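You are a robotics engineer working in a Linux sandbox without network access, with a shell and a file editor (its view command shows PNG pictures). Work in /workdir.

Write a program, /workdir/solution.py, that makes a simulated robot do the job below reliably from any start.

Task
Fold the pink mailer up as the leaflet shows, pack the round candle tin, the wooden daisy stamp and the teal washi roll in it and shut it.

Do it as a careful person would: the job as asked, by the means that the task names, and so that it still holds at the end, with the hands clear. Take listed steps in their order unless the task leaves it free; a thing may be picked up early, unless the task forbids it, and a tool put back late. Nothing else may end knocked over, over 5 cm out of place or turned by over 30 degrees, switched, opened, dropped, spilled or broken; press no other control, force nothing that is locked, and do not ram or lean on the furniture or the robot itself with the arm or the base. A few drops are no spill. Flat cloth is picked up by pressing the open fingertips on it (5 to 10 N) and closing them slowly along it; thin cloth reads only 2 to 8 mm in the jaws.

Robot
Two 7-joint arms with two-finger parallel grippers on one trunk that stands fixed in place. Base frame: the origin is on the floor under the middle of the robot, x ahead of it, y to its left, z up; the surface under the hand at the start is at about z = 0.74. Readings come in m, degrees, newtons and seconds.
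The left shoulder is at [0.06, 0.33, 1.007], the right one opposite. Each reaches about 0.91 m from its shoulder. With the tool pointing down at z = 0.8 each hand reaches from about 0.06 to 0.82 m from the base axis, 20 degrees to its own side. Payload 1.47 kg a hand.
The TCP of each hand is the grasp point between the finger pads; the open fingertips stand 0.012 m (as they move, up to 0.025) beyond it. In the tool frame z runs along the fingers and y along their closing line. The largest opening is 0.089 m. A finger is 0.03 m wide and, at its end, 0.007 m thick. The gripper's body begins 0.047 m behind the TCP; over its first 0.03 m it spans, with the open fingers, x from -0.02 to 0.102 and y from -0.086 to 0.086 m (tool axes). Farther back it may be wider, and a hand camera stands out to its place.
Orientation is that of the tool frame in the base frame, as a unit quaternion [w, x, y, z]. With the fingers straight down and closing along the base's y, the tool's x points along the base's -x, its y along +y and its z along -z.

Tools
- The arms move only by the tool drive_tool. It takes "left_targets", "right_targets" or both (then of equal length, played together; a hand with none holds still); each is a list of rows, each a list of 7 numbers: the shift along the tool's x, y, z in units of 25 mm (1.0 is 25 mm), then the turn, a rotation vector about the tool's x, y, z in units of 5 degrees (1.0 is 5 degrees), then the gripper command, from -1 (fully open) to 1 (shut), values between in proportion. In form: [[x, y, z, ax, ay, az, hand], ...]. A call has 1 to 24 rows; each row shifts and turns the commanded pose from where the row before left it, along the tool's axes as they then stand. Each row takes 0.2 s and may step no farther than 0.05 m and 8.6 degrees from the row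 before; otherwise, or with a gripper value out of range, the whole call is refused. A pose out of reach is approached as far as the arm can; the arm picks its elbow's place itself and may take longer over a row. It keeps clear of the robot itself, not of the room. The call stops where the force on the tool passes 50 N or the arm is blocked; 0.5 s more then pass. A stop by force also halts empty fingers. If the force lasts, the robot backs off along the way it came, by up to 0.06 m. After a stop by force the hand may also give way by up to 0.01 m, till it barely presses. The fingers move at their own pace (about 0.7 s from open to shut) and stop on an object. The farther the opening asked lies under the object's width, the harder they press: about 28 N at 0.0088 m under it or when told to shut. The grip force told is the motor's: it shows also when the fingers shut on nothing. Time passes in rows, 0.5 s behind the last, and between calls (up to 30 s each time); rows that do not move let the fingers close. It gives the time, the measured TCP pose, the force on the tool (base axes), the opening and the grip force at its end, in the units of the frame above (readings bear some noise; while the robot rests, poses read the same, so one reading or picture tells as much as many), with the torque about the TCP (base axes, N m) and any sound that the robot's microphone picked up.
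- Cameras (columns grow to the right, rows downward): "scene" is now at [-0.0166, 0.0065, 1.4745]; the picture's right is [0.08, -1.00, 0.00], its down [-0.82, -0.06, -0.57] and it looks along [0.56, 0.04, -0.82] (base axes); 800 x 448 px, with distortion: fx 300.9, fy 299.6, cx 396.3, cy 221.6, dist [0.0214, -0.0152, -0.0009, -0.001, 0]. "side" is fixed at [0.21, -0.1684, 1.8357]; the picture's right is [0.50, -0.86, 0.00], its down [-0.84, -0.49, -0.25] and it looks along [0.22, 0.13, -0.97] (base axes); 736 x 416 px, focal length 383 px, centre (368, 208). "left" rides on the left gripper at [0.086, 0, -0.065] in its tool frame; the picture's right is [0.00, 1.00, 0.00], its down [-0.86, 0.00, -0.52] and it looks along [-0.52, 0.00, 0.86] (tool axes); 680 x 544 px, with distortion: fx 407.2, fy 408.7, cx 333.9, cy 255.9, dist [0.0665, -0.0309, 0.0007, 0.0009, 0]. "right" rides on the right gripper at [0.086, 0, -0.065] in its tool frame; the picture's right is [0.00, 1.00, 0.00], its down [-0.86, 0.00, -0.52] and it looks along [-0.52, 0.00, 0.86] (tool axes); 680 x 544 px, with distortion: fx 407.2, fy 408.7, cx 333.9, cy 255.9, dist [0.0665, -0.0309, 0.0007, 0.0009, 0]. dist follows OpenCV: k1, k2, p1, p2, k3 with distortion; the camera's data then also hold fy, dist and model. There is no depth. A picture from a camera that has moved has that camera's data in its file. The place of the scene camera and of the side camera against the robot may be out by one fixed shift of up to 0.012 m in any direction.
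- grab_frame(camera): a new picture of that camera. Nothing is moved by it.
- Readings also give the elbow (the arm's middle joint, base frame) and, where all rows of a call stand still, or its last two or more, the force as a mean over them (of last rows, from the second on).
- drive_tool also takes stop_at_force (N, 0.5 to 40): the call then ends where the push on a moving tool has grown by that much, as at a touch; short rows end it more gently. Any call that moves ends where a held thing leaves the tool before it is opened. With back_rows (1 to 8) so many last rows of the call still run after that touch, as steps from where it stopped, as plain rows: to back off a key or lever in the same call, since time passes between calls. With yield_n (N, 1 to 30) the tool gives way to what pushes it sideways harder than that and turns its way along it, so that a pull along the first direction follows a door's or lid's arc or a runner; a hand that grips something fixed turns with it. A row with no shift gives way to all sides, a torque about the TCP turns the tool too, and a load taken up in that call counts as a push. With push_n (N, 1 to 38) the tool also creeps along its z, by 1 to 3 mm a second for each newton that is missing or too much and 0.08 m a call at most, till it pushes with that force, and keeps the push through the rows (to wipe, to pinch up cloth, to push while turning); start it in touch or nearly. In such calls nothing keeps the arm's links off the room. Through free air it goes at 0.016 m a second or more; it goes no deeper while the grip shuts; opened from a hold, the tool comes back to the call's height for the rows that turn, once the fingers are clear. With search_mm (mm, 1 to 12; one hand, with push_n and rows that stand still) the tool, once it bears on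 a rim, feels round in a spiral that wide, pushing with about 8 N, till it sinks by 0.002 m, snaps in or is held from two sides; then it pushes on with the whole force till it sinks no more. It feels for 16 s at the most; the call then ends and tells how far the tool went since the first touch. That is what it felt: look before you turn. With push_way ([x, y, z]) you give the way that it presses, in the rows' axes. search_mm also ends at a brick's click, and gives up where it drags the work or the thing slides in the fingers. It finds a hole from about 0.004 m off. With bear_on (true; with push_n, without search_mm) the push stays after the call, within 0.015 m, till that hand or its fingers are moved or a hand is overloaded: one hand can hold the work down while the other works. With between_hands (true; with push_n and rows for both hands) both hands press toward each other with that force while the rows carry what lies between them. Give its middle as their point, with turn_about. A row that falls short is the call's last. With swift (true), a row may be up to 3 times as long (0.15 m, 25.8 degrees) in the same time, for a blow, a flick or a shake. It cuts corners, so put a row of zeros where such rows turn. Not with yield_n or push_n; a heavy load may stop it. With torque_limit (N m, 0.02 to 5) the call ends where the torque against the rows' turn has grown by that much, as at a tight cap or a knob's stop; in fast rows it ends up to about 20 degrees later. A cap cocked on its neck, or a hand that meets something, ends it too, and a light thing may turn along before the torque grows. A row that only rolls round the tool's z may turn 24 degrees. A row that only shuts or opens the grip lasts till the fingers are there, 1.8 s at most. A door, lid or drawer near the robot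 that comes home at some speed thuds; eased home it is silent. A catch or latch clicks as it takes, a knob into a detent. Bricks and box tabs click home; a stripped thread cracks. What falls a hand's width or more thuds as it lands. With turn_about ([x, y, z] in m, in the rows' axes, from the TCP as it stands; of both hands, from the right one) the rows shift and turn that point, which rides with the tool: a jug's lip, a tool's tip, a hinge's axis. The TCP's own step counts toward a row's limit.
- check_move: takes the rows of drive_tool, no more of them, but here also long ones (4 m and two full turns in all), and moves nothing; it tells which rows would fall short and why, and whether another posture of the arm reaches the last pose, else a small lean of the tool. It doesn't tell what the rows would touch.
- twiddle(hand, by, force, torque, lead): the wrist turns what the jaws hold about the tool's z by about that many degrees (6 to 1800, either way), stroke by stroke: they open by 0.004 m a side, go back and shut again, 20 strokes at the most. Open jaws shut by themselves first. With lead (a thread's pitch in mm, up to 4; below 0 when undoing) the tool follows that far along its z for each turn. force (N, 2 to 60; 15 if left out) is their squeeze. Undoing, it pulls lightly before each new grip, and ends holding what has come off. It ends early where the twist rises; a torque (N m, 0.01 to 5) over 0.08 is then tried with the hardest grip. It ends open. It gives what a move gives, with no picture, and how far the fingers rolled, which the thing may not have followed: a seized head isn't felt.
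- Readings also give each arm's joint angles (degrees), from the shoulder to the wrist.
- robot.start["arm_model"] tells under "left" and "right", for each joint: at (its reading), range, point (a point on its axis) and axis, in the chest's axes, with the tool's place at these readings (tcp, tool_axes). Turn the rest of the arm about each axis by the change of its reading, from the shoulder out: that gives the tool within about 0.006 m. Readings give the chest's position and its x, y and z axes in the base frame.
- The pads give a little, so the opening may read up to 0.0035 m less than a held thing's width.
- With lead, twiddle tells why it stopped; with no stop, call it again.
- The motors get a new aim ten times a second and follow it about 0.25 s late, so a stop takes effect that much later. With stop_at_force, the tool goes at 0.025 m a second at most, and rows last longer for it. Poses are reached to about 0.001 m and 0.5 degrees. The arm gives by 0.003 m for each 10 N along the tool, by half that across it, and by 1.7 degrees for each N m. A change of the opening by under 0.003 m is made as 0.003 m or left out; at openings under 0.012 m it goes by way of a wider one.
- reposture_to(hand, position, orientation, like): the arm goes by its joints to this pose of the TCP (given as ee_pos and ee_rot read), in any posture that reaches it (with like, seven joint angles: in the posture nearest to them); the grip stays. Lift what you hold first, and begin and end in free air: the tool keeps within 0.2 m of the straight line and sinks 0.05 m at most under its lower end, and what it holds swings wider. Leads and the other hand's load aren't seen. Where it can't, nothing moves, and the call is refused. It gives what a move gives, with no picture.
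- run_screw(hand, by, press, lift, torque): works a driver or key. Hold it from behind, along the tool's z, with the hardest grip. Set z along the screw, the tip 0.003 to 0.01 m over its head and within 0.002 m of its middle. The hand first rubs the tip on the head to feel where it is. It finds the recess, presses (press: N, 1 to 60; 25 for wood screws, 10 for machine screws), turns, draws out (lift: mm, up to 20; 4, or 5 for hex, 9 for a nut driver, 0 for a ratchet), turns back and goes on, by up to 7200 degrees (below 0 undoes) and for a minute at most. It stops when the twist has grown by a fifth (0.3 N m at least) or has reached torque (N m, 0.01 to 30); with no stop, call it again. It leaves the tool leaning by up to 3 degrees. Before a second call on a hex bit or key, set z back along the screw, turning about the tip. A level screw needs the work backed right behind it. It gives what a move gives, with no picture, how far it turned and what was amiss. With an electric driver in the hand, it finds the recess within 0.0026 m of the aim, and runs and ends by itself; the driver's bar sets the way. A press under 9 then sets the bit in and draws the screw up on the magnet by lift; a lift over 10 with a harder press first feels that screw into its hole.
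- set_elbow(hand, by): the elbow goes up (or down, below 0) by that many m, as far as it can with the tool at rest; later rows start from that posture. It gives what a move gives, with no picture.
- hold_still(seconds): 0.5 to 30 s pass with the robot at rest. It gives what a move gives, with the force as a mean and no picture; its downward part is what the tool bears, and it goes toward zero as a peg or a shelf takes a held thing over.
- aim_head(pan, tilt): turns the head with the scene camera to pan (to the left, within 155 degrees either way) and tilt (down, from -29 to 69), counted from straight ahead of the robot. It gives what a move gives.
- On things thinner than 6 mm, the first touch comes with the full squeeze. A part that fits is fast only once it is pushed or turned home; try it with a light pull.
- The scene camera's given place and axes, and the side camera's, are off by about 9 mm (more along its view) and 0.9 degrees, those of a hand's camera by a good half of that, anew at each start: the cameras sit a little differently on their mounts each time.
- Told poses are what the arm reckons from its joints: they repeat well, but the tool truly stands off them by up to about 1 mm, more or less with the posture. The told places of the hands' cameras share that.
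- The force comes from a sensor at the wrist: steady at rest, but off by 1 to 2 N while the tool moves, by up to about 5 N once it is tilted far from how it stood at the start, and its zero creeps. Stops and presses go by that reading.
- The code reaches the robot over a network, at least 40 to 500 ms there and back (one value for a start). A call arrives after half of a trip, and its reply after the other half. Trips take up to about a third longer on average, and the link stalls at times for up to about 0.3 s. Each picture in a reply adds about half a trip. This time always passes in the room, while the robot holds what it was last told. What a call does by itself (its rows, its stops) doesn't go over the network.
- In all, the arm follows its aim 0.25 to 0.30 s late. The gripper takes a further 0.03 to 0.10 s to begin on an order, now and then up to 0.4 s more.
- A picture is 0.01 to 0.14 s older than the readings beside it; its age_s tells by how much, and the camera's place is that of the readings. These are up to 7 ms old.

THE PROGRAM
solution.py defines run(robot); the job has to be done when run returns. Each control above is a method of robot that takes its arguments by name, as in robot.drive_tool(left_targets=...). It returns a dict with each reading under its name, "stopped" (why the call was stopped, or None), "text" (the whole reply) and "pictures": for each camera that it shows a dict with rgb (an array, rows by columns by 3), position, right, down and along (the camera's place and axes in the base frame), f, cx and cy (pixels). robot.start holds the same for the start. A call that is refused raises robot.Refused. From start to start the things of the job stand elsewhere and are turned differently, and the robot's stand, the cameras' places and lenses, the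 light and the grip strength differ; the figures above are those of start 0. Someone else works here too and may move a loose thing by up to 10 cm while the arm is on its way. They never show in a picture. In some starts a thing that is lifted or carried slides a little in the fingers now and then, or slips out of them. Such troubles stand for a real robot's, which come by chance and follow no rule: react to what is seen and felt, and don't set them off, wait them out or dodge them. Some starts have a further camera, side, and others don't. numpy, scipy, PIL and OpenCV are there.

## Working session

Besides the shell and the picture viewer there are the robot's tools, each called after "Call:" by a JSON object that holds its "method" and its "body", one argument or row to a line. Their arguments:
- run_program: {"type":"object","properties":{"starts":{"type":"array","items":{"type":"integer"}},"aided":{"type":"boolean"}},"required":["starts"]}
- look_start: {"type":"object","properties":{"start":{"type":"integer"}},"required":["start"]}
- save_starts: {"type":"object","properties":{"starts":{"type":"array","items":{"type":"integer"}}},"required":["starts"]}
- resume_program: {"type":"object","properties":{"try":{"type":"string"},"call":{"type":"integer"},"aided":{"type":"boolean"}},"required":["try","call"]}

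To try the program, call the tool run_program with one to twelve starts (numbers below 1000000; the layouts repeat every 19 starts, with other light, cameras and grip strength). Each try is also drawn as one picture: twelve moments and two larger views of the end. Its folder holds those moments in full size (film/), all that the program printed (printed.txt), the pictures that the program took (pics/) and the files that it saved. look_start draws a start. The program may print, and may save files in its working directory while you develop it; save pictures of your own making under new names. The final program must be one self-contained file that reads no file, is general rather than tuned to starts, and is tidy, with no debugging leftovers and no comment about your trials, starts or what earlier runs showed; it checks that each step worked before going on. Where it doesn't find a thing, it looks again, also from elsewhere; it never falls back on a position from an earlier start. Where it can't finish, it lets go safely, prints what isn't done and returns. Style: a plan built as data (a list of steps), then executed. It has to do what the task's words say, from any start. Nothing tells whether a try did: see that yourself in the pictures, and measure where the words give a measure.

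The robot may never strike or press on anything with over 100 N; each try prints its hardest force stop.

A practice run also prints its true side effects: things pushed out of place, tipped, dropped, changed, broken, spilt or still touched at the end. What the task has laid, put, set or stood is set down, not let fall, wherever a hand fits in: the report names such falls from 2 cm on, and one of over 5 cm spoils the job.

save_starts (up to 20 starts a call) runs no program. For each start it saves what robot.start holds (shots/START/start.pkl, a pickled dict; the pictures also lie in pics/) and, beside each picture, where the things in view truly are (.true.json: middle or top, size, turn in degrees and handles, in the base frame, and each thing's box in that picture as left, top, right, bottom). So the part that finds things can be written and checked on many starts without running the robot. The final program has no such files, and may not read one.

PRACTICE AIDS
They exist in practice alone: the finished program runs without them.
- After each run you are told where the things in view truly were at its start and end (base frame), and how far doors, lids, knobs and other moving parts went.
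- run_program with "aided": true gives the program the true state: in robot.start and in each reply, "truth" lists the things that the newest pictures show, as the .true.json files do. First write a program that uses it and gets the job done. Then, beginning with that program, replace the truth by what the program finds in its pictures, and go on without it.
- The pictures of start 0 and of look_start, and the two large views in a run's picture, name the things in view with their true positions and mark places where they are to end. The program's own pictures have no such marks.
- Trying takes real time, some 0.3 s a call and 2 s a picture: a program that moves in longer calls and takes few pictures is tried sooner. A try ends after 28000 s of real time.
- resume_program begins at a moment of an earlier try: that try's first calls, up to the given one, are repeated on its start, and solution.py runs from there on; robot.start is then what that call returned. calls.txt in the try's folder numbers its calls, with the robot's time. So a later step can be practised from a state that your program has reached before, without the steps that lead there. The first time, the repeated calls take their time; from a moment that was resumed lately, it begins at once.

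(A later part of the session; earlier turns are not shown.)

```bash
cd /workdir && ls && wc -l src/*.py && cat dev/clean.py && cat dev/m.sh
```

```text
__pycache__
dev
old
pics
runs
shots
solution.py
src
start0
v
  357 src/a_core.py
   89 src/b_model.py
  212 src/b_sight.py
   97 src/b_things.py
   91 src/c_job.py
  191 src/d_table.py
  175 src/dbg.py
  239 src/e_pack.py
  213 src/f_fold.py
   79 src/g_lid.py
  123 src/h_plan.py
 1866 total
import glob,re,ast,collections
parts=[open(f).read().strip('\n') for f in sorted(glob.glob('/workdir/src/[a-h]_*.py')) if 'dbg' not in f]
s='\n\n\n'.join(parts)+'\n'
s=re.sub(r'\n{4,}','\n\n\n',s)
open('/workdir/solution.py','w').write(s)
t=ast.parse(s); names=collections.Counter(re.findall(r'[A-Za-z_]\w*',s))
defs=[n.name for n in ast.walk(t) if isinstance(n,(ast.FunctionDef,ast.ClassDef))]+[n.id for n in ast.walk(t) if isinstance(n,ast.Name) and isinstance(n.ctx,ast.Store)]
print('once:',[d for d in set(defs) if names[d]==1]); print('long:',[i+1 for i,l in enumerate(s.split('\n')) if len(l)>120], 'lines',s.count('\n'))
for f in ast.walk(t):
    if isinstance(f,ast.FunctionDef):
        st={n.id for n in ast.walk(f) if isinstance(n,ast.Name) and isinstance(n.ctx,ast.Store)}|{a.arg for a in f.args.args}
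        ld={n.id for n in ast.walk(f) if isinstance(n,ast.Name) and isinstance(n.ctx,ast.Load)}
        u=st-ld-{'_','self'}
        if u: print('unused',f.name,u)
exec(s,{})
#!/bin/bash
cd /workdir
( cat dev/st10.py src/[a-h]_*.py src/dbg.py; if [ -n "$1" ]; then python -c "import sys,zlib,base64; print('STATE=',repr(base64.b64encode(zlib.compress(open(sys.argv[1],'rb').read())).decode()))" $1; fi; cat - ) > solution.py; python -m py_compile solution.py
```

```bash
cd /workdir && cat src/a_core.py src/c_job.py
```

```text
"""Fold the pink mailer, pack the candle tin, the daisy stamp and the teal washi roll in it, and shut it.

A model of the blank is fitted to the pictures to tell where the mailer is and how far each crease is folded.
One hand holds the mailer down while the other folds. PLAN, near the end, lists the steps and their checks.
Lengths are in mm, angles in degrees, forces in N.
"""
import re
from collections import Counter, namedtuple

import cv2
import numpy as np
from scipy.spatial import cKDTree
from scipy.spatial.transform import Rotation

HAND = {1: 'right', -1: 'left'}
TABLE = 740.0
CARD = 2.9
OPEN = 88.7
UP = np.array([0.0, 0.0, 1.0])

Way = namedtuple('Way', 'p R gap')


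class Trouble(Exception):
    """A step did not go as it should."""


class Stopped(Trouble):
    """A move ended early."""


# ---------------------------------------------------------------- geometry

def cos(angle):
    return np.cos(np.radians(angle))


def sin(angle):
    return np.sin(np.radians(angle))


def wrap(angle):
    return (angle + 180.0) % 360.0 - 180.0


def unit(v):
    return np.asarray(v, float) / np.linalg.norm(v)


def turn(axis, angle):
    return Rotation.from_rotvec(unit(axis) * np.radians(angle)).as_matrix()


def turn_between(Ra, Rb):
    """Rotation vector from Ra to Rb, in the axes of Ra."""
    return np.degrees(Rotation.from_matrix(Ra.T @ Rb).as_rotvec())


def span(first, last, step):
    return np.linspace(first, last, int(np.ceil(abs(last - first) / step)) + 1)


def tool_axes(facing, lean=(0, 0)):
    """Fingers down, hand camera toward the bearing 'facing', wrist leaning toward +x and +y."""
    R = turn(UP, facing) @ np.diag([1.0, -1.0, -1.0])
    tilt = np.hypot(*lean)
    return turn([-lean[1], lean[0], 0], tilt) @ R if tilt > 1e-9 else R


def facing_and_lean(R):
    back = -R[:, 2]
    level = np.hypot(back[0], back[1])
    lean = back[:2] / max(level, 1e-9) * np.degrees(np.arctan2(level, back[2]))
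    upright = tool_axes(0, lean).T @ R
    return -np.degrees(np.arctan2(upright[1, 0], upright[0, 0])), lean


def finger_reach(gap):
    """How far the fingertips stand beyond the TCP."""
    return np.interp(gap, [0, 10, 22, 44, 67, 89], [24.4, 25.1, 25.3, 23.9, 19.5, 12.7])


def tip_extent(R, direction, gap=0.0):
    """How far the outline of the fingertips reaches from their middle in a direction."""
    return 15.0 * abs(R[:, 0] @ direction) + (6.5 + gap / 2) * abs(R[:, 1] @ direction)


class Frame:
    """A frame on the table top; with side = -1 its x axis is mirrored."""

    def __init__(self, x, y, yaw, side=1):
        self.x, self.y, self.yaw, self.side = x, y, yaw, side
        self.origin = np.array([x, y, TABLE])
        self.axes = turn(UP, yaw) @ np.diag([side, 1.0, 1.0])

    def mirrored(self, side):
        return Frame(self.x, self.y, self.yaw, side)

    def world(self, point):
        return self.origin + np.asarray(point, float) @ self.axes.T

    def local(self, point):
        return (np.asarray(point, float) - self.origin) @ self.axes

    def way(self, point, facing=0, lean=(0, 0), gap=0.0, on=(0, 0, 0)):
        """The pose that puts the spot 'on' (tool axes, from the middle of the fingertips) at point."""
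        R = tool_axes(facing, lean)
        tcp = np.asarray(point, float) - R @ (np.asarray(on, float) + [0, 0, finger_reach(gap)])
        return Way(self.world(tcp), self.axes @ R @ np.diag([1.0, self.side, 1.0]), gap)


def shifted(way, by, gap=None):
    return Way(way.p + by, way.R, way.gap if gap is None else gap)


def glide(side, start, goal, parts=4):
    """Poses on the way to goal that roll that side's wrist the way that keeps it inside its range."""
    ends = []
    for way in (start, goal):
        facing, lean = facing_and_lean(way.R)
        ends.append(np.r_[way.p, side * (wrap(side * facing - 30) + 30), lean])
    between = [ends[0] + (ends[1] - ends[0]) * t for t in np.linspace(0, 1, parts + 1)[1:]]
    return [Way(v[:3], tool_axes(v[3], v[4:]), goal.gap) for v in between]


# ---------------------------------------------------------------- arms

class Arm:
    """Kinematics and give of one arm."""
    REST = np.array([30.0, 15, 0, 100, 0, 70, 20])
    JOINT_STIFFNESS = np.array([450.0, 1200, 2000, 720, 700, 1500, 1e5]) * 1000

    def __init__(self, start, hand):
        model = start['arm_model'][hand]
        chest, axes = np.array(start['chest position']), np.array(start['chest axes'])
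        self.at = np.array(model['at'])
        self.low, self.high = np.array(model['range']).T
        self.points = (np.array(model['point']) @ axes + chest) * 1000
        self.axes = np.array([unit(a) for a in np.array(model['axis']) @ axes])
        self.tcp = (np.array(model['tcp']) @ axes + chest) * 1000
        u, _, v = np.linalg.svd((np.array(model['tool_axes']) @ axes).T)
        self.R = u @ v

    def forward(self, joints):
        turns = Rotation.from_rotvec(self.axes * np.radians(joints - self.at)[:, None]).as_matrix()
        R, t = np.eye(3), np.zeros(3)
        points, axes = np.empty((7, 3)), np.empty((7, 3))
        for i in range(7):
            points[i], axes[i] = R @ self.points[i] + t, R @ self.axes[i]
            R = R @ turns[i]
            t = points[i] - R @ self.points[i]
        return R @ self.tcp + t, R @ self.R, points, axes

    def solve(self, way, roll):
        """Joint angles for a pose, near the resting posture with the wrist rolled so, and the miss."""
        rest = np.r_[self.REST[:6], roll]
        joints = rest.copy()
        for i in range(50):
            p, R, points, axes = self.forward(joints)
            miss = np.r_[way.p - p, 300 * np.radians(R @ turn_between(R, way.R))]
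            J = np.vstack([np.cross(axes, p - points).T, 300 * axes.T])
            inverse = J.T @ np.linalg.inv(J @ J.T + 100 * np.eye(6))
            step = inverse @ miss
            if i < 40:
                pull = 0.3 * np.radians(rest - joints) * [1, 1, 1, 0.3, 0.5, 0.3, 0.1]
                step += pull - inverse @ (J @ pull)
            step *= min(1.0, 0.35 / max(np.abs(step).max(), 1e-9))
            joints = np.clip(joints + np.degrees(step), self.low + 1, self.high - 1)
        return joints, np.linalg.norm(miss)

    def limbs(self, joints, gap):
        """Balls that fill the hand and the arm: rows of x, y, z and radius."""
        p, R, points, axes = self.forward(joints)
        end, half = finger_reach(gap), gap / 2
        hand = [(-40, 0, -104, 22), (92, 0, -83, 22), (62, 0, -108, 12), (0, 0, -180, 44), (0, 0, -225, 50)]
        for way in (1, -1):
            hand += [(x, way * (half + 3 + back / 9), end - back, 5 + back / 9)
                     for x in (-11, 0, 11) for back in (4, 12, 21, 31, 42)]
            hand += [(x, way * (half + 15), end - 52, 14) for x in (-6, 6)]
            hand += [(0, way * (38 + 0.39 * gap), -45 - 0.2 * gap, 18), (0, way * 24, -76, 32),
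                     (0, way * 24, -105, 32), (0, way * 12, -140, 40)]
        hand = np.array(hand, float)
        arm = [(*(points[5] + way * 30 * axes[5]), 55) for way in (1, -1)]
        for first, last, radius in ((5, 3, 62), (3, 1, 75)):
            arm += [(*(points[first] + t * (points[last] - points[first])), radius) for t in np.linspace(0, 1, 9)]
        return np.vstack([np.c_[p + hand[:, :3] @ R.T, hand[:, 3]], arm])

    def give(self, joints):
        """mm that the fingertips yield for each N on them."""
        p, R, points, axes = self.forward(joints)
        J = np.cross(axes, p + 24 * R[:, 2] - points).T
        return J / self.JOINT_STIFFNESS @ J.T + R * [0.18, 0.18, 0.3] @ R.T


class Rig:
    """The robot, driven by poses; hands are named by their side, 1 right and -1 left."""

    def __init__(self, robot):
        self.robot, self.last = robot, robot.start
        self.arm = {side: Arm(robot.start, hand) for side, hand in HAND.items()}
        self.aim = {side: self.pose(side) for side in HAND}
        self.zero = {side: np.zeros(3) for side in HAND}
        self.bearing = set()
        self.heard = ''

    def reading(self, side, name):
        return np.array(self.last[HAND[side] + '_' + name])

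    def pose(self, side):
        w, x, y, z = self.reading(side, 'ee_rot')
        R = Rotation.from_quat([x, y, z, w]).as_matrix()
        return Way(self.reading(side, 'ee_pos') * 1000, R, self.opening(side))

    def opening(self, side):
        return float(self.reading(side, 'finger_gap')) * 1000

    def joints(self, side):
        return self.reading(side, 'joint angles')

    def force(self, side):
        return self.reading(side, 'wrist_force') - self.zero[side]

    def give(self, side):
        return self.arm[side].give(self.joints(side))

    def limbs(self):
        return np.vstack([self.arm[side].limbs(self.joints(side), self.opening(side)) for side in HAND])

    def settle(self, side):
        """In free air: take the measured pose as the aim, and the force reading as zero."""
        self.aim[side] = self.pose(side)._replace(gap=self.aim[side].gap)
        self.zero[side] = self.reading(side, 'wrist_force')

    def rows_for(self, ways, step, swing):
        """Rows of drive_tool from the aims through the poses, and for each row the pose that it makes for."""
        rows, bound_for, aim = {side: [] for side in ways}, [], dict(self.aim)
        for k in range(max(len(path) for path in ways.values())):
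            legs = {side: (aim[side], path[min(k, len(path) - 1)]) for side, path in ways.items()}
            count = max(max(np.linalg.norm(b.p - a.p) / step, np.linalg.norm(turn_between(a.R, b.R)) / swing)
                        for a, b in legs.values())
            count = max(1, int(np.ceil(count - 1e-6)))
            bound_for += [k] * count
            for side, (a, b) in legs.items():
                spin, R = turn_between(a.R, b.R) / count, a.R
                grip = np.clip(1 - 2 * b.gap / OPEN, -1, 1)
                for _ in range(count):
                    rows[side].append([float(v) for v in (*(R.T @ (b.p - a.p) / count / 25), *(spin / 5), grip)])
                    R = R @ Rotation.from_rotvec(np.radians(spin)).as_matrix()
                aim[side] = b
        return rows, bound_for

    def drive(self, ways, step=40.0, swing=8.0, carrying=False, **options):
        """Play the poses of one or both hands, at most step mm and swing degrees a row."""
        rows, bound_for = self.rows_for(ways, step, swing)
        for first in range(0, len(bound_for), 24):
            targets = {HAND[side] + '_targets': r[first:first + 24] for side, r in rows.items()}
            self.last = self.robot.drive_tool(**targets, **options)
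            self.heard += self.last['text']
            why = self.last['stopped'] or ('out of reach' if 'out of reach' in self.last['text'] else None)
            if why:
                bearing = {side: [self.aim[side]] for side in self.bearing - set(ways)}
                for side in HAND:
                    gap = ways[side][min(bound_for[first], len(ways[side]) - 1)].gap if side in ways else None
                    self.aim[side] = self.pose(side)._replace(gap=self.aim[side].gap if gap is None else gap)
                if 'left the tool' not in why:
                    raise Stopped(why)
                if carrying:
                    raise Trouble('it slipped from the fingers')
                if bearing:
                    self.drive(bearing, 3)
                row = re.search(r'row (\d+)', why)
                k = bound_for[min(first + int(row[1]), len(bound_for)) - 1] if row else bound_for[first]
                return self.drive({side: path[min(k, len(path) - 1):] for side, path in ways.items()}, step, swing)
        for side, path in ways.items():
            self.aim[side] = path[-1]

    def feel(self, side, way, force, step=4.0, **options):
        """Go toward a pose till something is met; tells whether it was."""
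        try:
            self.move(side, way, step=step, stop_at_force=force, **options)
        except Stopped:
            return True
        return False

    def mind(self, side, most):
        if np.linalg.norm(self.force(side)) > most:
            raise Trouble('the card resists more than it should')

    def move(self, side, *path, **options):
        self.drive({side: list(path)}, **options)

    def nudge(self, side, by, gap=None, **options):
        self.move(side, shifted(self.aim[side], np.asarray(by, float), gap), **options)

    def travel(self, goals, height=150.0):
        """Through free air: up to a height of the TCP over the table, across, and down to the goals."""
        paths = {}
        for side, goal in goals.items():
            self.settle(side)
            up, over = (shifted(way, UP * max(0.0, TABLE + height - way.p[2])) for way in (self.aim[side], goal))
            paths[side] = [self.drawn_in(side, way) for way in (up, *glide(side, up, over))] + [goal]
        self.drive(paths)
        for side in goals:
            self.settle(side)

    def posture(self, side, way):
        """The resting posture for a pose, and by how much it misses it."""
        facing, _ = facing_and_lean(way.R)
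        return self.arm[side].solve(way, 20 - (wrap(side * facing - 30) + 30))

    def unwind(self, side, goal):
        """Go to goal by the joints, into the resting posture."""
        joints, _ = self.posture(side, goal)
        x, y, z, w = Rotation.from_matrix(goal.R).as_quat()
        self.last = self.robot.reposture_to(hand=HAND[side], position=(goal.p / 1000).tolist(),
                                            orientation=[float(w), float(x), float(y), float(z)],
                                            like=joints.tolist())
        self.settle(side)

    def press(self, side, spot, force):
        """From just above, bear on a spot so that the fingers feel this force."""
        self.move(side, shifted(spot, 5 * UP), step=10)
        self.settle(side)
        self.bearing.add(side)
        self.move(side, shifted(spot, -self.give(side) @ force * 0.9), step=4)
        self.nudge(side, -self.give(side) @ (force - self.force(side)), step=3)
        if abs(self.force(side)[2] - force[2]) > 0.4 * force[2]:
            raise Trouble('the holding hand does not bear as it should')

    def insist(self, side, way, first, most):
        """Press down to a pose against a load of first to most N, making up for the give of the arm."""
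        give = self.give(side) @ UP
        self.move(side, shifted(way, -first * give), step=5)
        for _ in range(2):
            more = min((self.pose(side).p - way.p)[2] / give[2], most - self.force(side)[2])
            if more < 2.5:
                return
            self.nudge(side, -more * give, step=3)

    def dwell(self, seconds):
        self.last = self.robot.hold_still(seconds=seconds)

    def ease(self, side, rise=25.0):
        """Take the load off a pressing hand and lift it."""
        self.bearing.discard(side)
        free = self.pose(side)._replace(gap=self.aim[side].gap)
        self.move(side, free, shifted(free, 6 * UP), shifted(free, rise * UP), step=10)
        self.settle(side)

    def drawn_in(self, side, way):
        """The pose, shifted toward the shoulder as far as it takes to bring the wrist well within reach."""
        out = way.p - 247 * way.R[:, 2] - self.arm[side].points[1]
        too_far = np.hypot(*out[:2]) - np.sqrt(705 ** 2 - out[2] ** 2)
        return shifted(way, -max(too_far, 0) * unit([*out[:2], 0]))

    def reaches(self, side, way):
        return np.allclose(self.drawn_in(side, way).p, way.p)


# ---------------------------------------------------------------- what is known, and looking

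CAMERAS = ('left', 'right', 'scene')
AHEAD = Frame(0.0, 0.0, -90.0)

Load = namedtuple('Load', 'side name taken_at')


class Job:
    """The robot and all that it has seen."""

    def __init__(self, robot):
        self.rig = Rig(robot)
        self.mounts = {name: np.zeros(6) for name in CAMERAS}
        self.desk = self.box = self.route = self.clutter = self.load = None
        self.angles, self.angles_before, self.things = {}, {}, {}
        self.locked, self.set_down, self.failed = set(), set(), 0

    def view(self, name):
        """A picture; one that is washed out is taken again."""
        for _ in range(3):
            picture = self.rig.robot.grab_frame(camera=name)['pictures'][name]
            if np.mean(picture['rgb'][::4, ::4, 0] >= 254) < 0.15:
                break
        return View(name, picture, self.mounts[name], self.rig.limbs())

    def look(self, *guesses, cameras=CAMERAS):
        """Measure the mailer's place and folds; each guess gives angles that some creases may have by now."""
        views = [self.view(name) for name in cameras]
        worked = {name for guess in guesses for name in guess}
        fits = [measure(views, self.box, {**self.angles, **guess}, worked) for guess in guesses or [{}]]
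        fit = max(fits, key=lambda fit: overlap(views, fit.box, fit.angles))
        if fit.agreement < 0.5:
            raise Trouble('the mailer is not seen where it should be')
        self.box, self.angles = fit.box, fit.angles
        return views

    def look_past(self, side):
        """Measure the mailer while one hand is over it."""
        self.look(cameras=(HAND[-side], 'scene'))

    def inspect(self, *guesses):
        """Measure the mailer with both hands clear; where it is not seen, first seek it over the whole table."""
        self.withdraw(*sorted(HAND, key=lambda side: side in self.rig.bearing))
        try:
            return self.look(*guesses)
        except Trouble:
            self.stand_wide()
        view = self.view('scene')
        angles = {**self.angles, **guesses[0]} if guesses else self.angles
        self.box = rough_place(view, self.box, angles, np.arange(0, 360, 5), 300)
        self.withdraw(1, -1)
        return self.look(*guesses)

    def perch(self, side):
        """From where a hand's camera overlooks the mailer, with the hand clear of it."""
        middle = Frame(np.clip(self.box.x, 440, 560), np.clip(self.box.y, -80, 80), -90, side)
        return middle.way((190, 20, 245), 0, (12, 0), OPEN)

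    def withdraw(self, *sides):
        """Take hands back to their perches, and their arms into the resting posture."""
        rig = self.rig
        for side in sides:
            if side in rig.bearing:
                rig.ease(side)
            if np.linalg.norm(rig.aim[side].p - self.perch(side).p) > 15:
                rig.travel({side: self.perch(side)}, 255)
            if abs(rig.posture(side, rig.aim[side])[0] - rig.joints(side))[[0, 2]].max() > 50:
                rig.nudge(side, 60 * UP)
                rig.unwind(side, rig.aim[side])
                rig.move(side, self.perch(side))

    def stand_wide(self):
        """Both hands out to the sides, so that the head sees the whole table."""
        self.rig.travel({side: wide_way(side) for side in HAND}, 255)


def wide_way(side):
    return AHEAD.mirrored(side).way((440, 450, 310), 90, (0, -30), OPEN)


def measure(views, box, angles, worked):
    """Fit the mailer where it last was; if that is poor, also where the last view shows it."""
    slack = {name: 3.0 for name in PANELS if name != 'floor' and angles} | dict.fromkeys(worked, 20.0)
    fit = fit_mailer(views, box, angles, slack)
    if fit.agreement < 0.7:
        rough = rough_place(views[-1], box, angles, box.yaw + np.arange(-45, 46, 5), 150)
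        fit = max(fit, fit_mailer(views, rough, angles, slack), key=lambda fit: fit.agreement)
    return fit
```

```bash
cd /workdir && cat src/b_things.py src/e_pack.py
```

```text
# ---------------------------------------------------------------- the things to pack and the table

Kind = namedtuple('Kind', 'title length width height rings face tint latitude')
Thing = namedtuple('Thing', 'p yaw score')

# Seen from above: radii of the circles on the top, a band of it, that band's red and blue, and their latitude.
KINDS = {
    'tin': Kind('round candle tin', 53, 53, 22, (21, 26.5), (8, 19), (0.01, -0.03), 0.08),
    'roll': Kind('teal washi roll', 46, 46, 16, (16, 23), (17.5, 21.5), (-0.65, 0.08), 0.30),
    'stamp': Kind('wooden daisy stamp', 52, 38, 18, (12.5,), (15, 18), (0.14, -0.22), 0.10),
}


def edge_field(view, points, cell):
    """For a grid of points the direction of the edges there, as a complex number of twice that angle."""
    spots = view.project(points)
    field, strength = 0, 0
    for channel, weight in ((view.light, 1.0), (view.red, 1.5), (view.blue, 1.5)):
        down, across = np.gradient(sample(channel, spots), cell)
        field = field + (weight * (down + 1j * across)) ** 2
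        strength = strength + weight ** 2 * (down ** 2 + across ** 2)
    grain = 0.03 * min(view.scale(points.mean((0, 1))), 1.0)
    return field / (strength + grain ** 2) * (sample(view.hidden, spots, 1.0) == 0)


def find_thing(view, kind, middle, reach, base=0.0):
    """The likeliest place of a thing within reach of middle, standing at the height base."""
    cell = 1.0 if reach <= 150 else 2.0
    points = grid_about(middle, reach + 32, cell, base + kind.height)
    field = edge_field(view, points, cell)
    offsets = grid_about((0, 0), 30, cell)[..., :2] @ [1, 1j]
    radius = np.abs(offsets)

    def mean_of(image, weights, factor=1.0):
        kernel = np.float32(weights * factor / weights.sum())
        return cv2.filter2D(np.float32(image), -1, kernel)

    rings = sum(np.exp(-0.5 * ((radius - r) / max(1.0, 0.7 * cell)) ** 2) for r in kind.rings)
    twice = 2 * np.angle(offsets)
    score = mean_of(field.real, rings, np.cos(twice)) + mean_of(field.imag, rings, np.sin(twice))
    spots = view.project(points)
    off = np.hypot(sample(view.red, spots) - kind.tint[0], sample(view.blue, spots) - kind.tint[1])
    band = (radius >= kind.face[0]) & (radius <= kind.face[1])
    score = np.maximum(score, 0) * mean_of(1 / (1 + (off / kind.latitude / 1.5) ** 4), band)
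    score[np.linalg.norm(points[..., :2] - middle[:2], axis=2) > reach] = 0
    row, column = np.unravel_index(score.argmax(), score.shape)
    yaw = 0.0
    if kind.length != kind.width:
        yaws = np.arange(0.0, 180.0)
        ends = np.linspace(-0.4, 0.4, 15)
        fits = 0
        for normal, half, length in ((1, kind.length / 2, kind.width), (1j, kind.width / 2, kind.length)):
            for way in (1, -1):
                turned = normal * np.exp(1j * np.radians(yaws))[:, None]
                edge = turned * (way * half + 1j * ends * length) / cell
                at = np.stack([column + edge.imag, row + edge.real], -1)
                fits = fits + ((sample(field.real, at) + 1j * sample(field.imag, at)) / turned ** 2).real.mean(1)
        yaw = float(yaws[fits.argmax()])
    return Thing(points[row, column] - kind.height * UP, yaw, float(score[row, column]))


def front_edge(views):
    """A frame on the table's front edge: x along it to the robot's right, y into the table."""
    x, y = np.meshgrid(np.arange(200.0, 640), np.arange(-400.0, 401, 10), indexing='ij')
    rise = np.zeros(x[6:].shape)
    for view in views:
        spots = view.project(np.stack([x, y, np.full_like(x, TABLE)], -1))
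        light, seen = sample(view.light, spots), sample(view.hidden, spots, 1.0) == 0
        grey = np.hypot(sample(view.red, spots), sample(view.blue, spots)) < 0.12
        rise += np.clip(light[6:] - light[:-6], 0, 1.5) * (grey[6:] & seen[6:] & seen[:-6])
    best = 0.0, None
    for skew in np.arange(-12, 12.1, 0.25):
        shifts = np.round(y[0] * np.tan(np.radians(skew))).astype(int)
        total = sum(np.roll(column, shift) for column, shift in zip(rise.T, shifts))
        total = np.convolve(total, np.ones(5) / 5, 'same')
        if total.max() > max(best[0], 10.0):
            best = total.max(), Frame(x[total.argmax() + 3, 0], 0.0, skew - 90)
    return best[1]


def clutter(view, desk, known):
    """Points behind the table's edge where the view shows neither bare table nor a place that 'known' marks.
    The leaflet is as pale as the table, so its pink drawings are given a margin."""
    cell = 4.0
    points = grid_about((600, 0), 800, cell)[75:326]
    spots = view.project(points)
    light = sample(view.light, spots)
    smooth = cv2.medianBlur(np.uint8(np.clip(light * 80 - 200, 0, 255)), 9) / 80 + 2.5
    tinted = np.hypot(sample(view.red, spots), sample(view.blue, spots)) > 0.16
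    odd = (abs(light - smooth) > 0.13) | tinted | (sample(view.hidden, spots, 1.0) > 0)
    odd &= ~known(points) & (desk.local(points)[..., 1] > 20)
    _, labels, stats, _ = cv2.connectedComponentsWithStats(np.uint8(odd))
    area = stats[labels, cv2.CC_STAT_AREA] * cell ** 2 * odd
    boards = cv2.dilate(np.uint8((area > 4000) & (sample(view.card, spots) > 0.5)), np.ones((15, 15), np.uint8))
    return points[::3, ::3][cv2.dilate(np.uint8(area > 250) | boards, np.ones((2, 2), np.uint8))[::3, ::3] > 0]


# ---------------------------------------------------------------- taking things up and setting them down

SURE = {'tin': 0.45, 'roll': 0.3, 'stamp': 0.5}
FAINT = {name: 0.6 * score for name, score in SURE.items()}
GRIP_DEPTH = {'tin': 13.0, 'roll': 11.0, 'stamp': 12.0}

# Along the mailer: where a thing is lowered, which is where there is most room, and where it is to stand.
Berth = namedtuple('Berth', 'entry x')
BERTHS = {'tin': Berth(-38, -49), 'stamp': Berth(24, 1), 'roll': Berth(55, 52)}
BERTH_Y = -4.0


def hand_for(job, thing):
    return 1 if thing.p[1] < job.box.y else -1


def in_mailer(job, point):
    return len(job.locked) == 2 and bool(np.all(abs(job.box.local(point)[:2]) < INSIDE - 5))


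def grip_at(frame, point, name, lean=(0, 0), facing=0.0):
    """The pose in which the fingers hold a thing whose base is at a point of the frame."""
    kind = KINDS[name]
    rise = kind.height - GRIP_DEPTH[name] + 6 * abs(sin(lean[0]))
    return frame.way(np.add(point, rise * UP), facing, lean, kind.length)


def room_for_fingers(job, name, way):
    """How far the fingers, in this pose about a thing in the mailer, stay from the walls and the other things."""
    def corners(thickness):
        half = KINDS[name].length / 2 + thickness
        return job.box.local([way.p + way.R @ [x, y, 0] for x in (-15, 15) for y in (-half, half)])[:, :2]

    others = [np.linalg.norm(corners(12) - job.box.local(other.p)[:2], axis=1).min() - KINDS[key].length / 2
              for key, other in job.things.items() if key != name]
    return min((INSIDE - abs(corners(17))).min(), *others)


def grasp_inside(job, name, side):
    """The pose that takes up a thing that has come to lie in the mailer, with the hand's camera away from the lid."""
    kind, thing = KINDS[name], job.things[name]
    frame = Frame(*thing.p[:2], job.box.yaw)
    across = side * (thing.yaw + 90 - frame.yaw)
    facings = np.arange(0, -91, -15) if kind.length == kind.width else [(across + 135) % 180 - 135]
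    ways = [grip_at(frame.mirrored(side), (0, 0, CARD), name, facing=facing) for facing in facings]
    way = max(ways, key=lambda way: min(room_for_fingers(job, name, way), 3))
    if room_for_fingers(job, name, way) < 0:
        raise Trouble(f'there is no room for the fingers about the {kind.title}')
    return way


def grasp_of(job, name, side):
    """The pose that takes a thing up by its length: upright if the arm allows, and clear of what stands near."""
    kind, thing = KINDS[name], job.things[name]
    base = (0, 0, thing.p[2] - TABLE)
    bearings = np.arange(-180, 180, 15) if kind.length == kind.width else thing.yaw + np.array([90, -90])
    others = [other.p for key, other in job.things.items() if key != name]
    fixed, choices = cKDTree(job.clutter), []
    for bearing in bearings:
        for lean in (0, -12, 12, -22, 22, -32, 32):
            way = grip_at(Frame(*thing.p[:2], bearing), base, name, (lean, 0))
            fingers = thing.p + np.outer([1, -1], way.R[:, 1]) * (kind.length / 2 + 14)
            clear = min(fixed.query(fingers)[0].min(), cKDTree(others).query(fingers)[0].min() - 30)
            camera = thing.p + way.R @ [92, 0, -100] * [1, 1, 0]
            cramped = 10 * max(25 - clear, 0) + 3 * max(35 - fixed.query(camera)[0], 0)
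            far = not job.rig.reaches(side, shifted(way, 60 * UP))
            choices.append((1000 * far + 12 * abs(lean) + cramped + wrap(side * bearing + 70) ** 2 / 150, way))
    return min(choices, key=lambda choice: choice[0])[1]


def spot_thing(job, view, name, middle, reach):
    """The likeliest place of a thing near middle, on the table or on the mailer's floor."""
    thing = find_thing(view, KINDS[name], middle, reach)
    on_card = in_mailer(job, thing.p) if job.angles else off_blank(job.box.local(thing.p)) < 0
    if on_card:
        thing = find_thing(view, KINDS[name], thing.p, 15, CARD)
    return thing


def convincing(name, thing, expected):
    """A fainter likeness will do at the place where the thing is expected."""
    return thing.score > (FAINT if np.linalg.norm((thing.p - expected)[:2]) < 15 else SURE)[name]


def search_for(job, name):
    """Look for a thing over the whole table: with the head, then with the hands' cameras."""
    job.stand_wide()
    middle = np.array([job.desk.x + 200, 0, 0])
    best = spot_thing(job, job.view('scene'), name, middle, 680)
    for across, ahead in ((440, 520), (170, 520), (170, 400)):
        if best.score > SURE[name]:
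            break
        job.rig.travel({side: AHEAD.mirrored(side).way((across, ahead, 330), 90, (0, -35), OPEN) for side in HAND})
        best = max([best] + [spot_thing(job, job.view(camera), name, middle, 680) for camera in HAND.values()],
                   key=lambda thing: thing.score)
    job.withdraw(1, -1)
    if best.score < SURE[name]:
        raise Trouble(f'the {KINDS[name].title} is not to be seen')
    job.things[name] = best


def seen_inside(job, name):
    """Whether the hands' cameras, from their perches, find the thing in the mailer."""
    views = job.inspect()[:2]
    thing = max((spot_thing(job, view, name, job.box.origin, 90) for view in views), key=lambda thing: thing.score)
    if thing.score < FAINT[name] or not in_mailer(job, thing.p):
        return False
    job.things[name] = thing
    return True


def hover_inside(job, name):
    """Bring a hand over a thing in the mailer; as the hand will shade it, it is measured beforehand."""
    if not seen_inside(job, name):
        search_for(job, name)
        raise Trouble(f'the {KINDS[name].title} is not seen in the mailer')
    side = hand_for(job, job.things[name])
    grasp = grasp_inside(job, name, side)
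    job.rig.travel({side: shifted(grasp, 75 * UP, OPEN)}, 255)
    return side, grasp


def hover_over(job, name):
    """Bring a hand over a thing till it is seen to lie between the fingers; tells the hand and its grasp."""
    rig, hovering = job.rig, None
    for _ in range(6):
        before = job.things[name]
        if in_mailer(job, before.p):
            return hover_inside(job, name)
        side = hovering or hand_for(job, before)
        grasp = grasp_of(job, name, side)
        rig.travel({side: shifted(grasp, 60 * UP, OPEN)}, 80 if hovering else 255)
        thing = spot_thing(job, job.view(HAND[side]), name, before.p, 130)
        hovering = side if convincing(name, thing, before.p) else None
        if not hovering:
            search_for(job, name)
            continue
        job.things[name] = thing
        twist = wrap(2 * (thing.yaw - before.yaw)) / 2
        if np.linalg.norm(thing.p - before.p) < 10 and abs(twist) < 15:
            return side, Way(thing.p + turn(UP, twist) @ (grasp.p - before.p), turn(UP, twist) @ grasp.R, grasp.gap)
    raise Trouble(f'the {KINDS[name].title} is not found from near by')


def take_up(job, name, side, grasp):
    rig, kind = job.rig, KINDS[name]
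    play, clear = (9, 55) if in_mailer(job, job.things[name].p) else (22, GRIP_DEPTH[name] + 8)
    grasp = grasp._replace(gap=kind.length + play)
    rig.move(side, shifted(grasp, 55 * UP), shifted(grasp, clear * UP), step=12)
    rig.settle(side)
    if rig.feel(side, grasp, 6):
        raise Trouble('the fingers came down on something')
    rig.nudge(side, 0, kind.length - 6)
    if abs(rig.opening(side) - kind.length + 1) > 4:
        raise Trouble(f'the fingers did not close on the {kind.title}')
    job.load = Load(side, name, rig.aim[side])
    job.set_down.discard(name)


def carry(job, *path, step=20):
    rig, (side, name, taken_at) = job.rig, job.load
    rig.move(side, *(way._replace(gap=taken_at.gap) for way in path), step=step, carrying=True)
    if rig.opening(side) < KINDS[name].length - 5:
        raise Trouble(f'the {KINDS[name].title} slipped from the fingers')


def touch_down(job, way):
    """Lower the load toward a pose till it stands; tells how far above that pose this was."""
    rig, (side, _, taken_at) = job.rig, job.load
    carry(job, shifted(way, 22 * UP), step=12)
    rig.feel(side, shifted(way, -3 * UP, taken_at.gap), 2.5, 2.0, carrying=True)
    return (rig.pose(side).p - way.p)[2]


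def let_stand(job, opening, rise):
    rig, (side, name, _) = job.rig, job.load
    job.load = None
    rig.move(side, rig.pose(side)._replace(gap=KINDS[name].length + opening))
    rig.nudge(side, rise * UP, step=15)


def set_aside(job, name, side, grasp):
    """Carry a thing, low over the table, to a spot where it is out of the way."""
    take_up(job, name, side, grasp)
    thing, spot = job.things[name], free_spot(job, name, side)
    between = np.linspace(thing.p, spot, 30)
    others = cKDTree([other.p for key, other in job.things.items() if key != name])
    clear = min(cKDTree(job.clutter).query(between)[0].min(), others.query(between)[0].min() - 30)
    rise = (22 if clear > 40 else 32) * UP
    there = shifted(grasp, spot - thing.p)
    carry(job, shifted(grasp, rise), shifted(there, rise), step=15)
    job.things[name] = thing._replace(p=spot)
    touch_down(job, there)
    let_stand(job, 22, 60)
    seen = find_thing(job.view(HAND[side]), KINDS[name], spot, 60)
    if not convincing(name, seen, spot) or np.linalg.norm(seen.p - spot) > 15:
        raise Trouble(f'the {KINDS[name].title} does not stand where it was set down')
    job.things[name] = seen


def pack(job, name):
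    """Take a thing up, bring it low to the mailer's side, lift it over the wall with the hand leaning clear
    of the wing, and set it down on its berth."""
    rig, berth = job.rig, BERTHS[name]
    side, grasp = hover_over(job, name)
    if grasp.R[2, 2] > -0.99:
        set_aside(job, name, side, grasp)
        job.withdraw(side)
        side, grasp = hover_over(job, name)

    def at(x, rise, lean=0):
        return grip_at(job.box.mirrored(side), (x * side, BERTH_Y, CARD + rise), name, (0, -lean))

    take_up(job, name, side, grasp)
    if in_mailer(job, job.things[name].p):
        carry(job, shifted(grasp, 30 * UP), at(berth.entry, 30)._replace(R=grasp.R), at(berth.entry, 30), step=8)
    else:
        lifted = shifted(grasp, 30 * UP)
        carry(job, shifted(grasp, 8 * UP), lifted, *glide(side, lifted, at(200 * side, 27)))
        job.look_past(side)
        carry(job, at(165 * side, 27), at(150 * side, 75, 16), at(50 * side, 75, 16), at(50 * side, 32),
              at(berth.entry, 32))
    early = touch_down(job, at(berth.entry, 0))
    if early > 12:
        raise Trouble(f'something lies under the {KINDS[name].title}')
    carry(job, at(berth.entry, early + 2), at(berth.x, early + 2), step=5)
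    rig.feel(side, at(berth.x, -3)._replace(gap=rig.aim[side].gap), 2.5, 1.5, carrying=True)
    let_stand(job, 9, 75)
    job.set_down.add(name)


def packed(job, name):
    """Whether the thing was set down and is seen on its berth; after two failed tries anywhere inside will do."""
    if not seen_inside(job, name):
        return False
    x, y, _ = job.box.local(job.things[name].p)
    return job.failed >= 2 or (name in job.set_down and abs(x - BERTHS[name].x) < 6 and -12 < y < 20)
```

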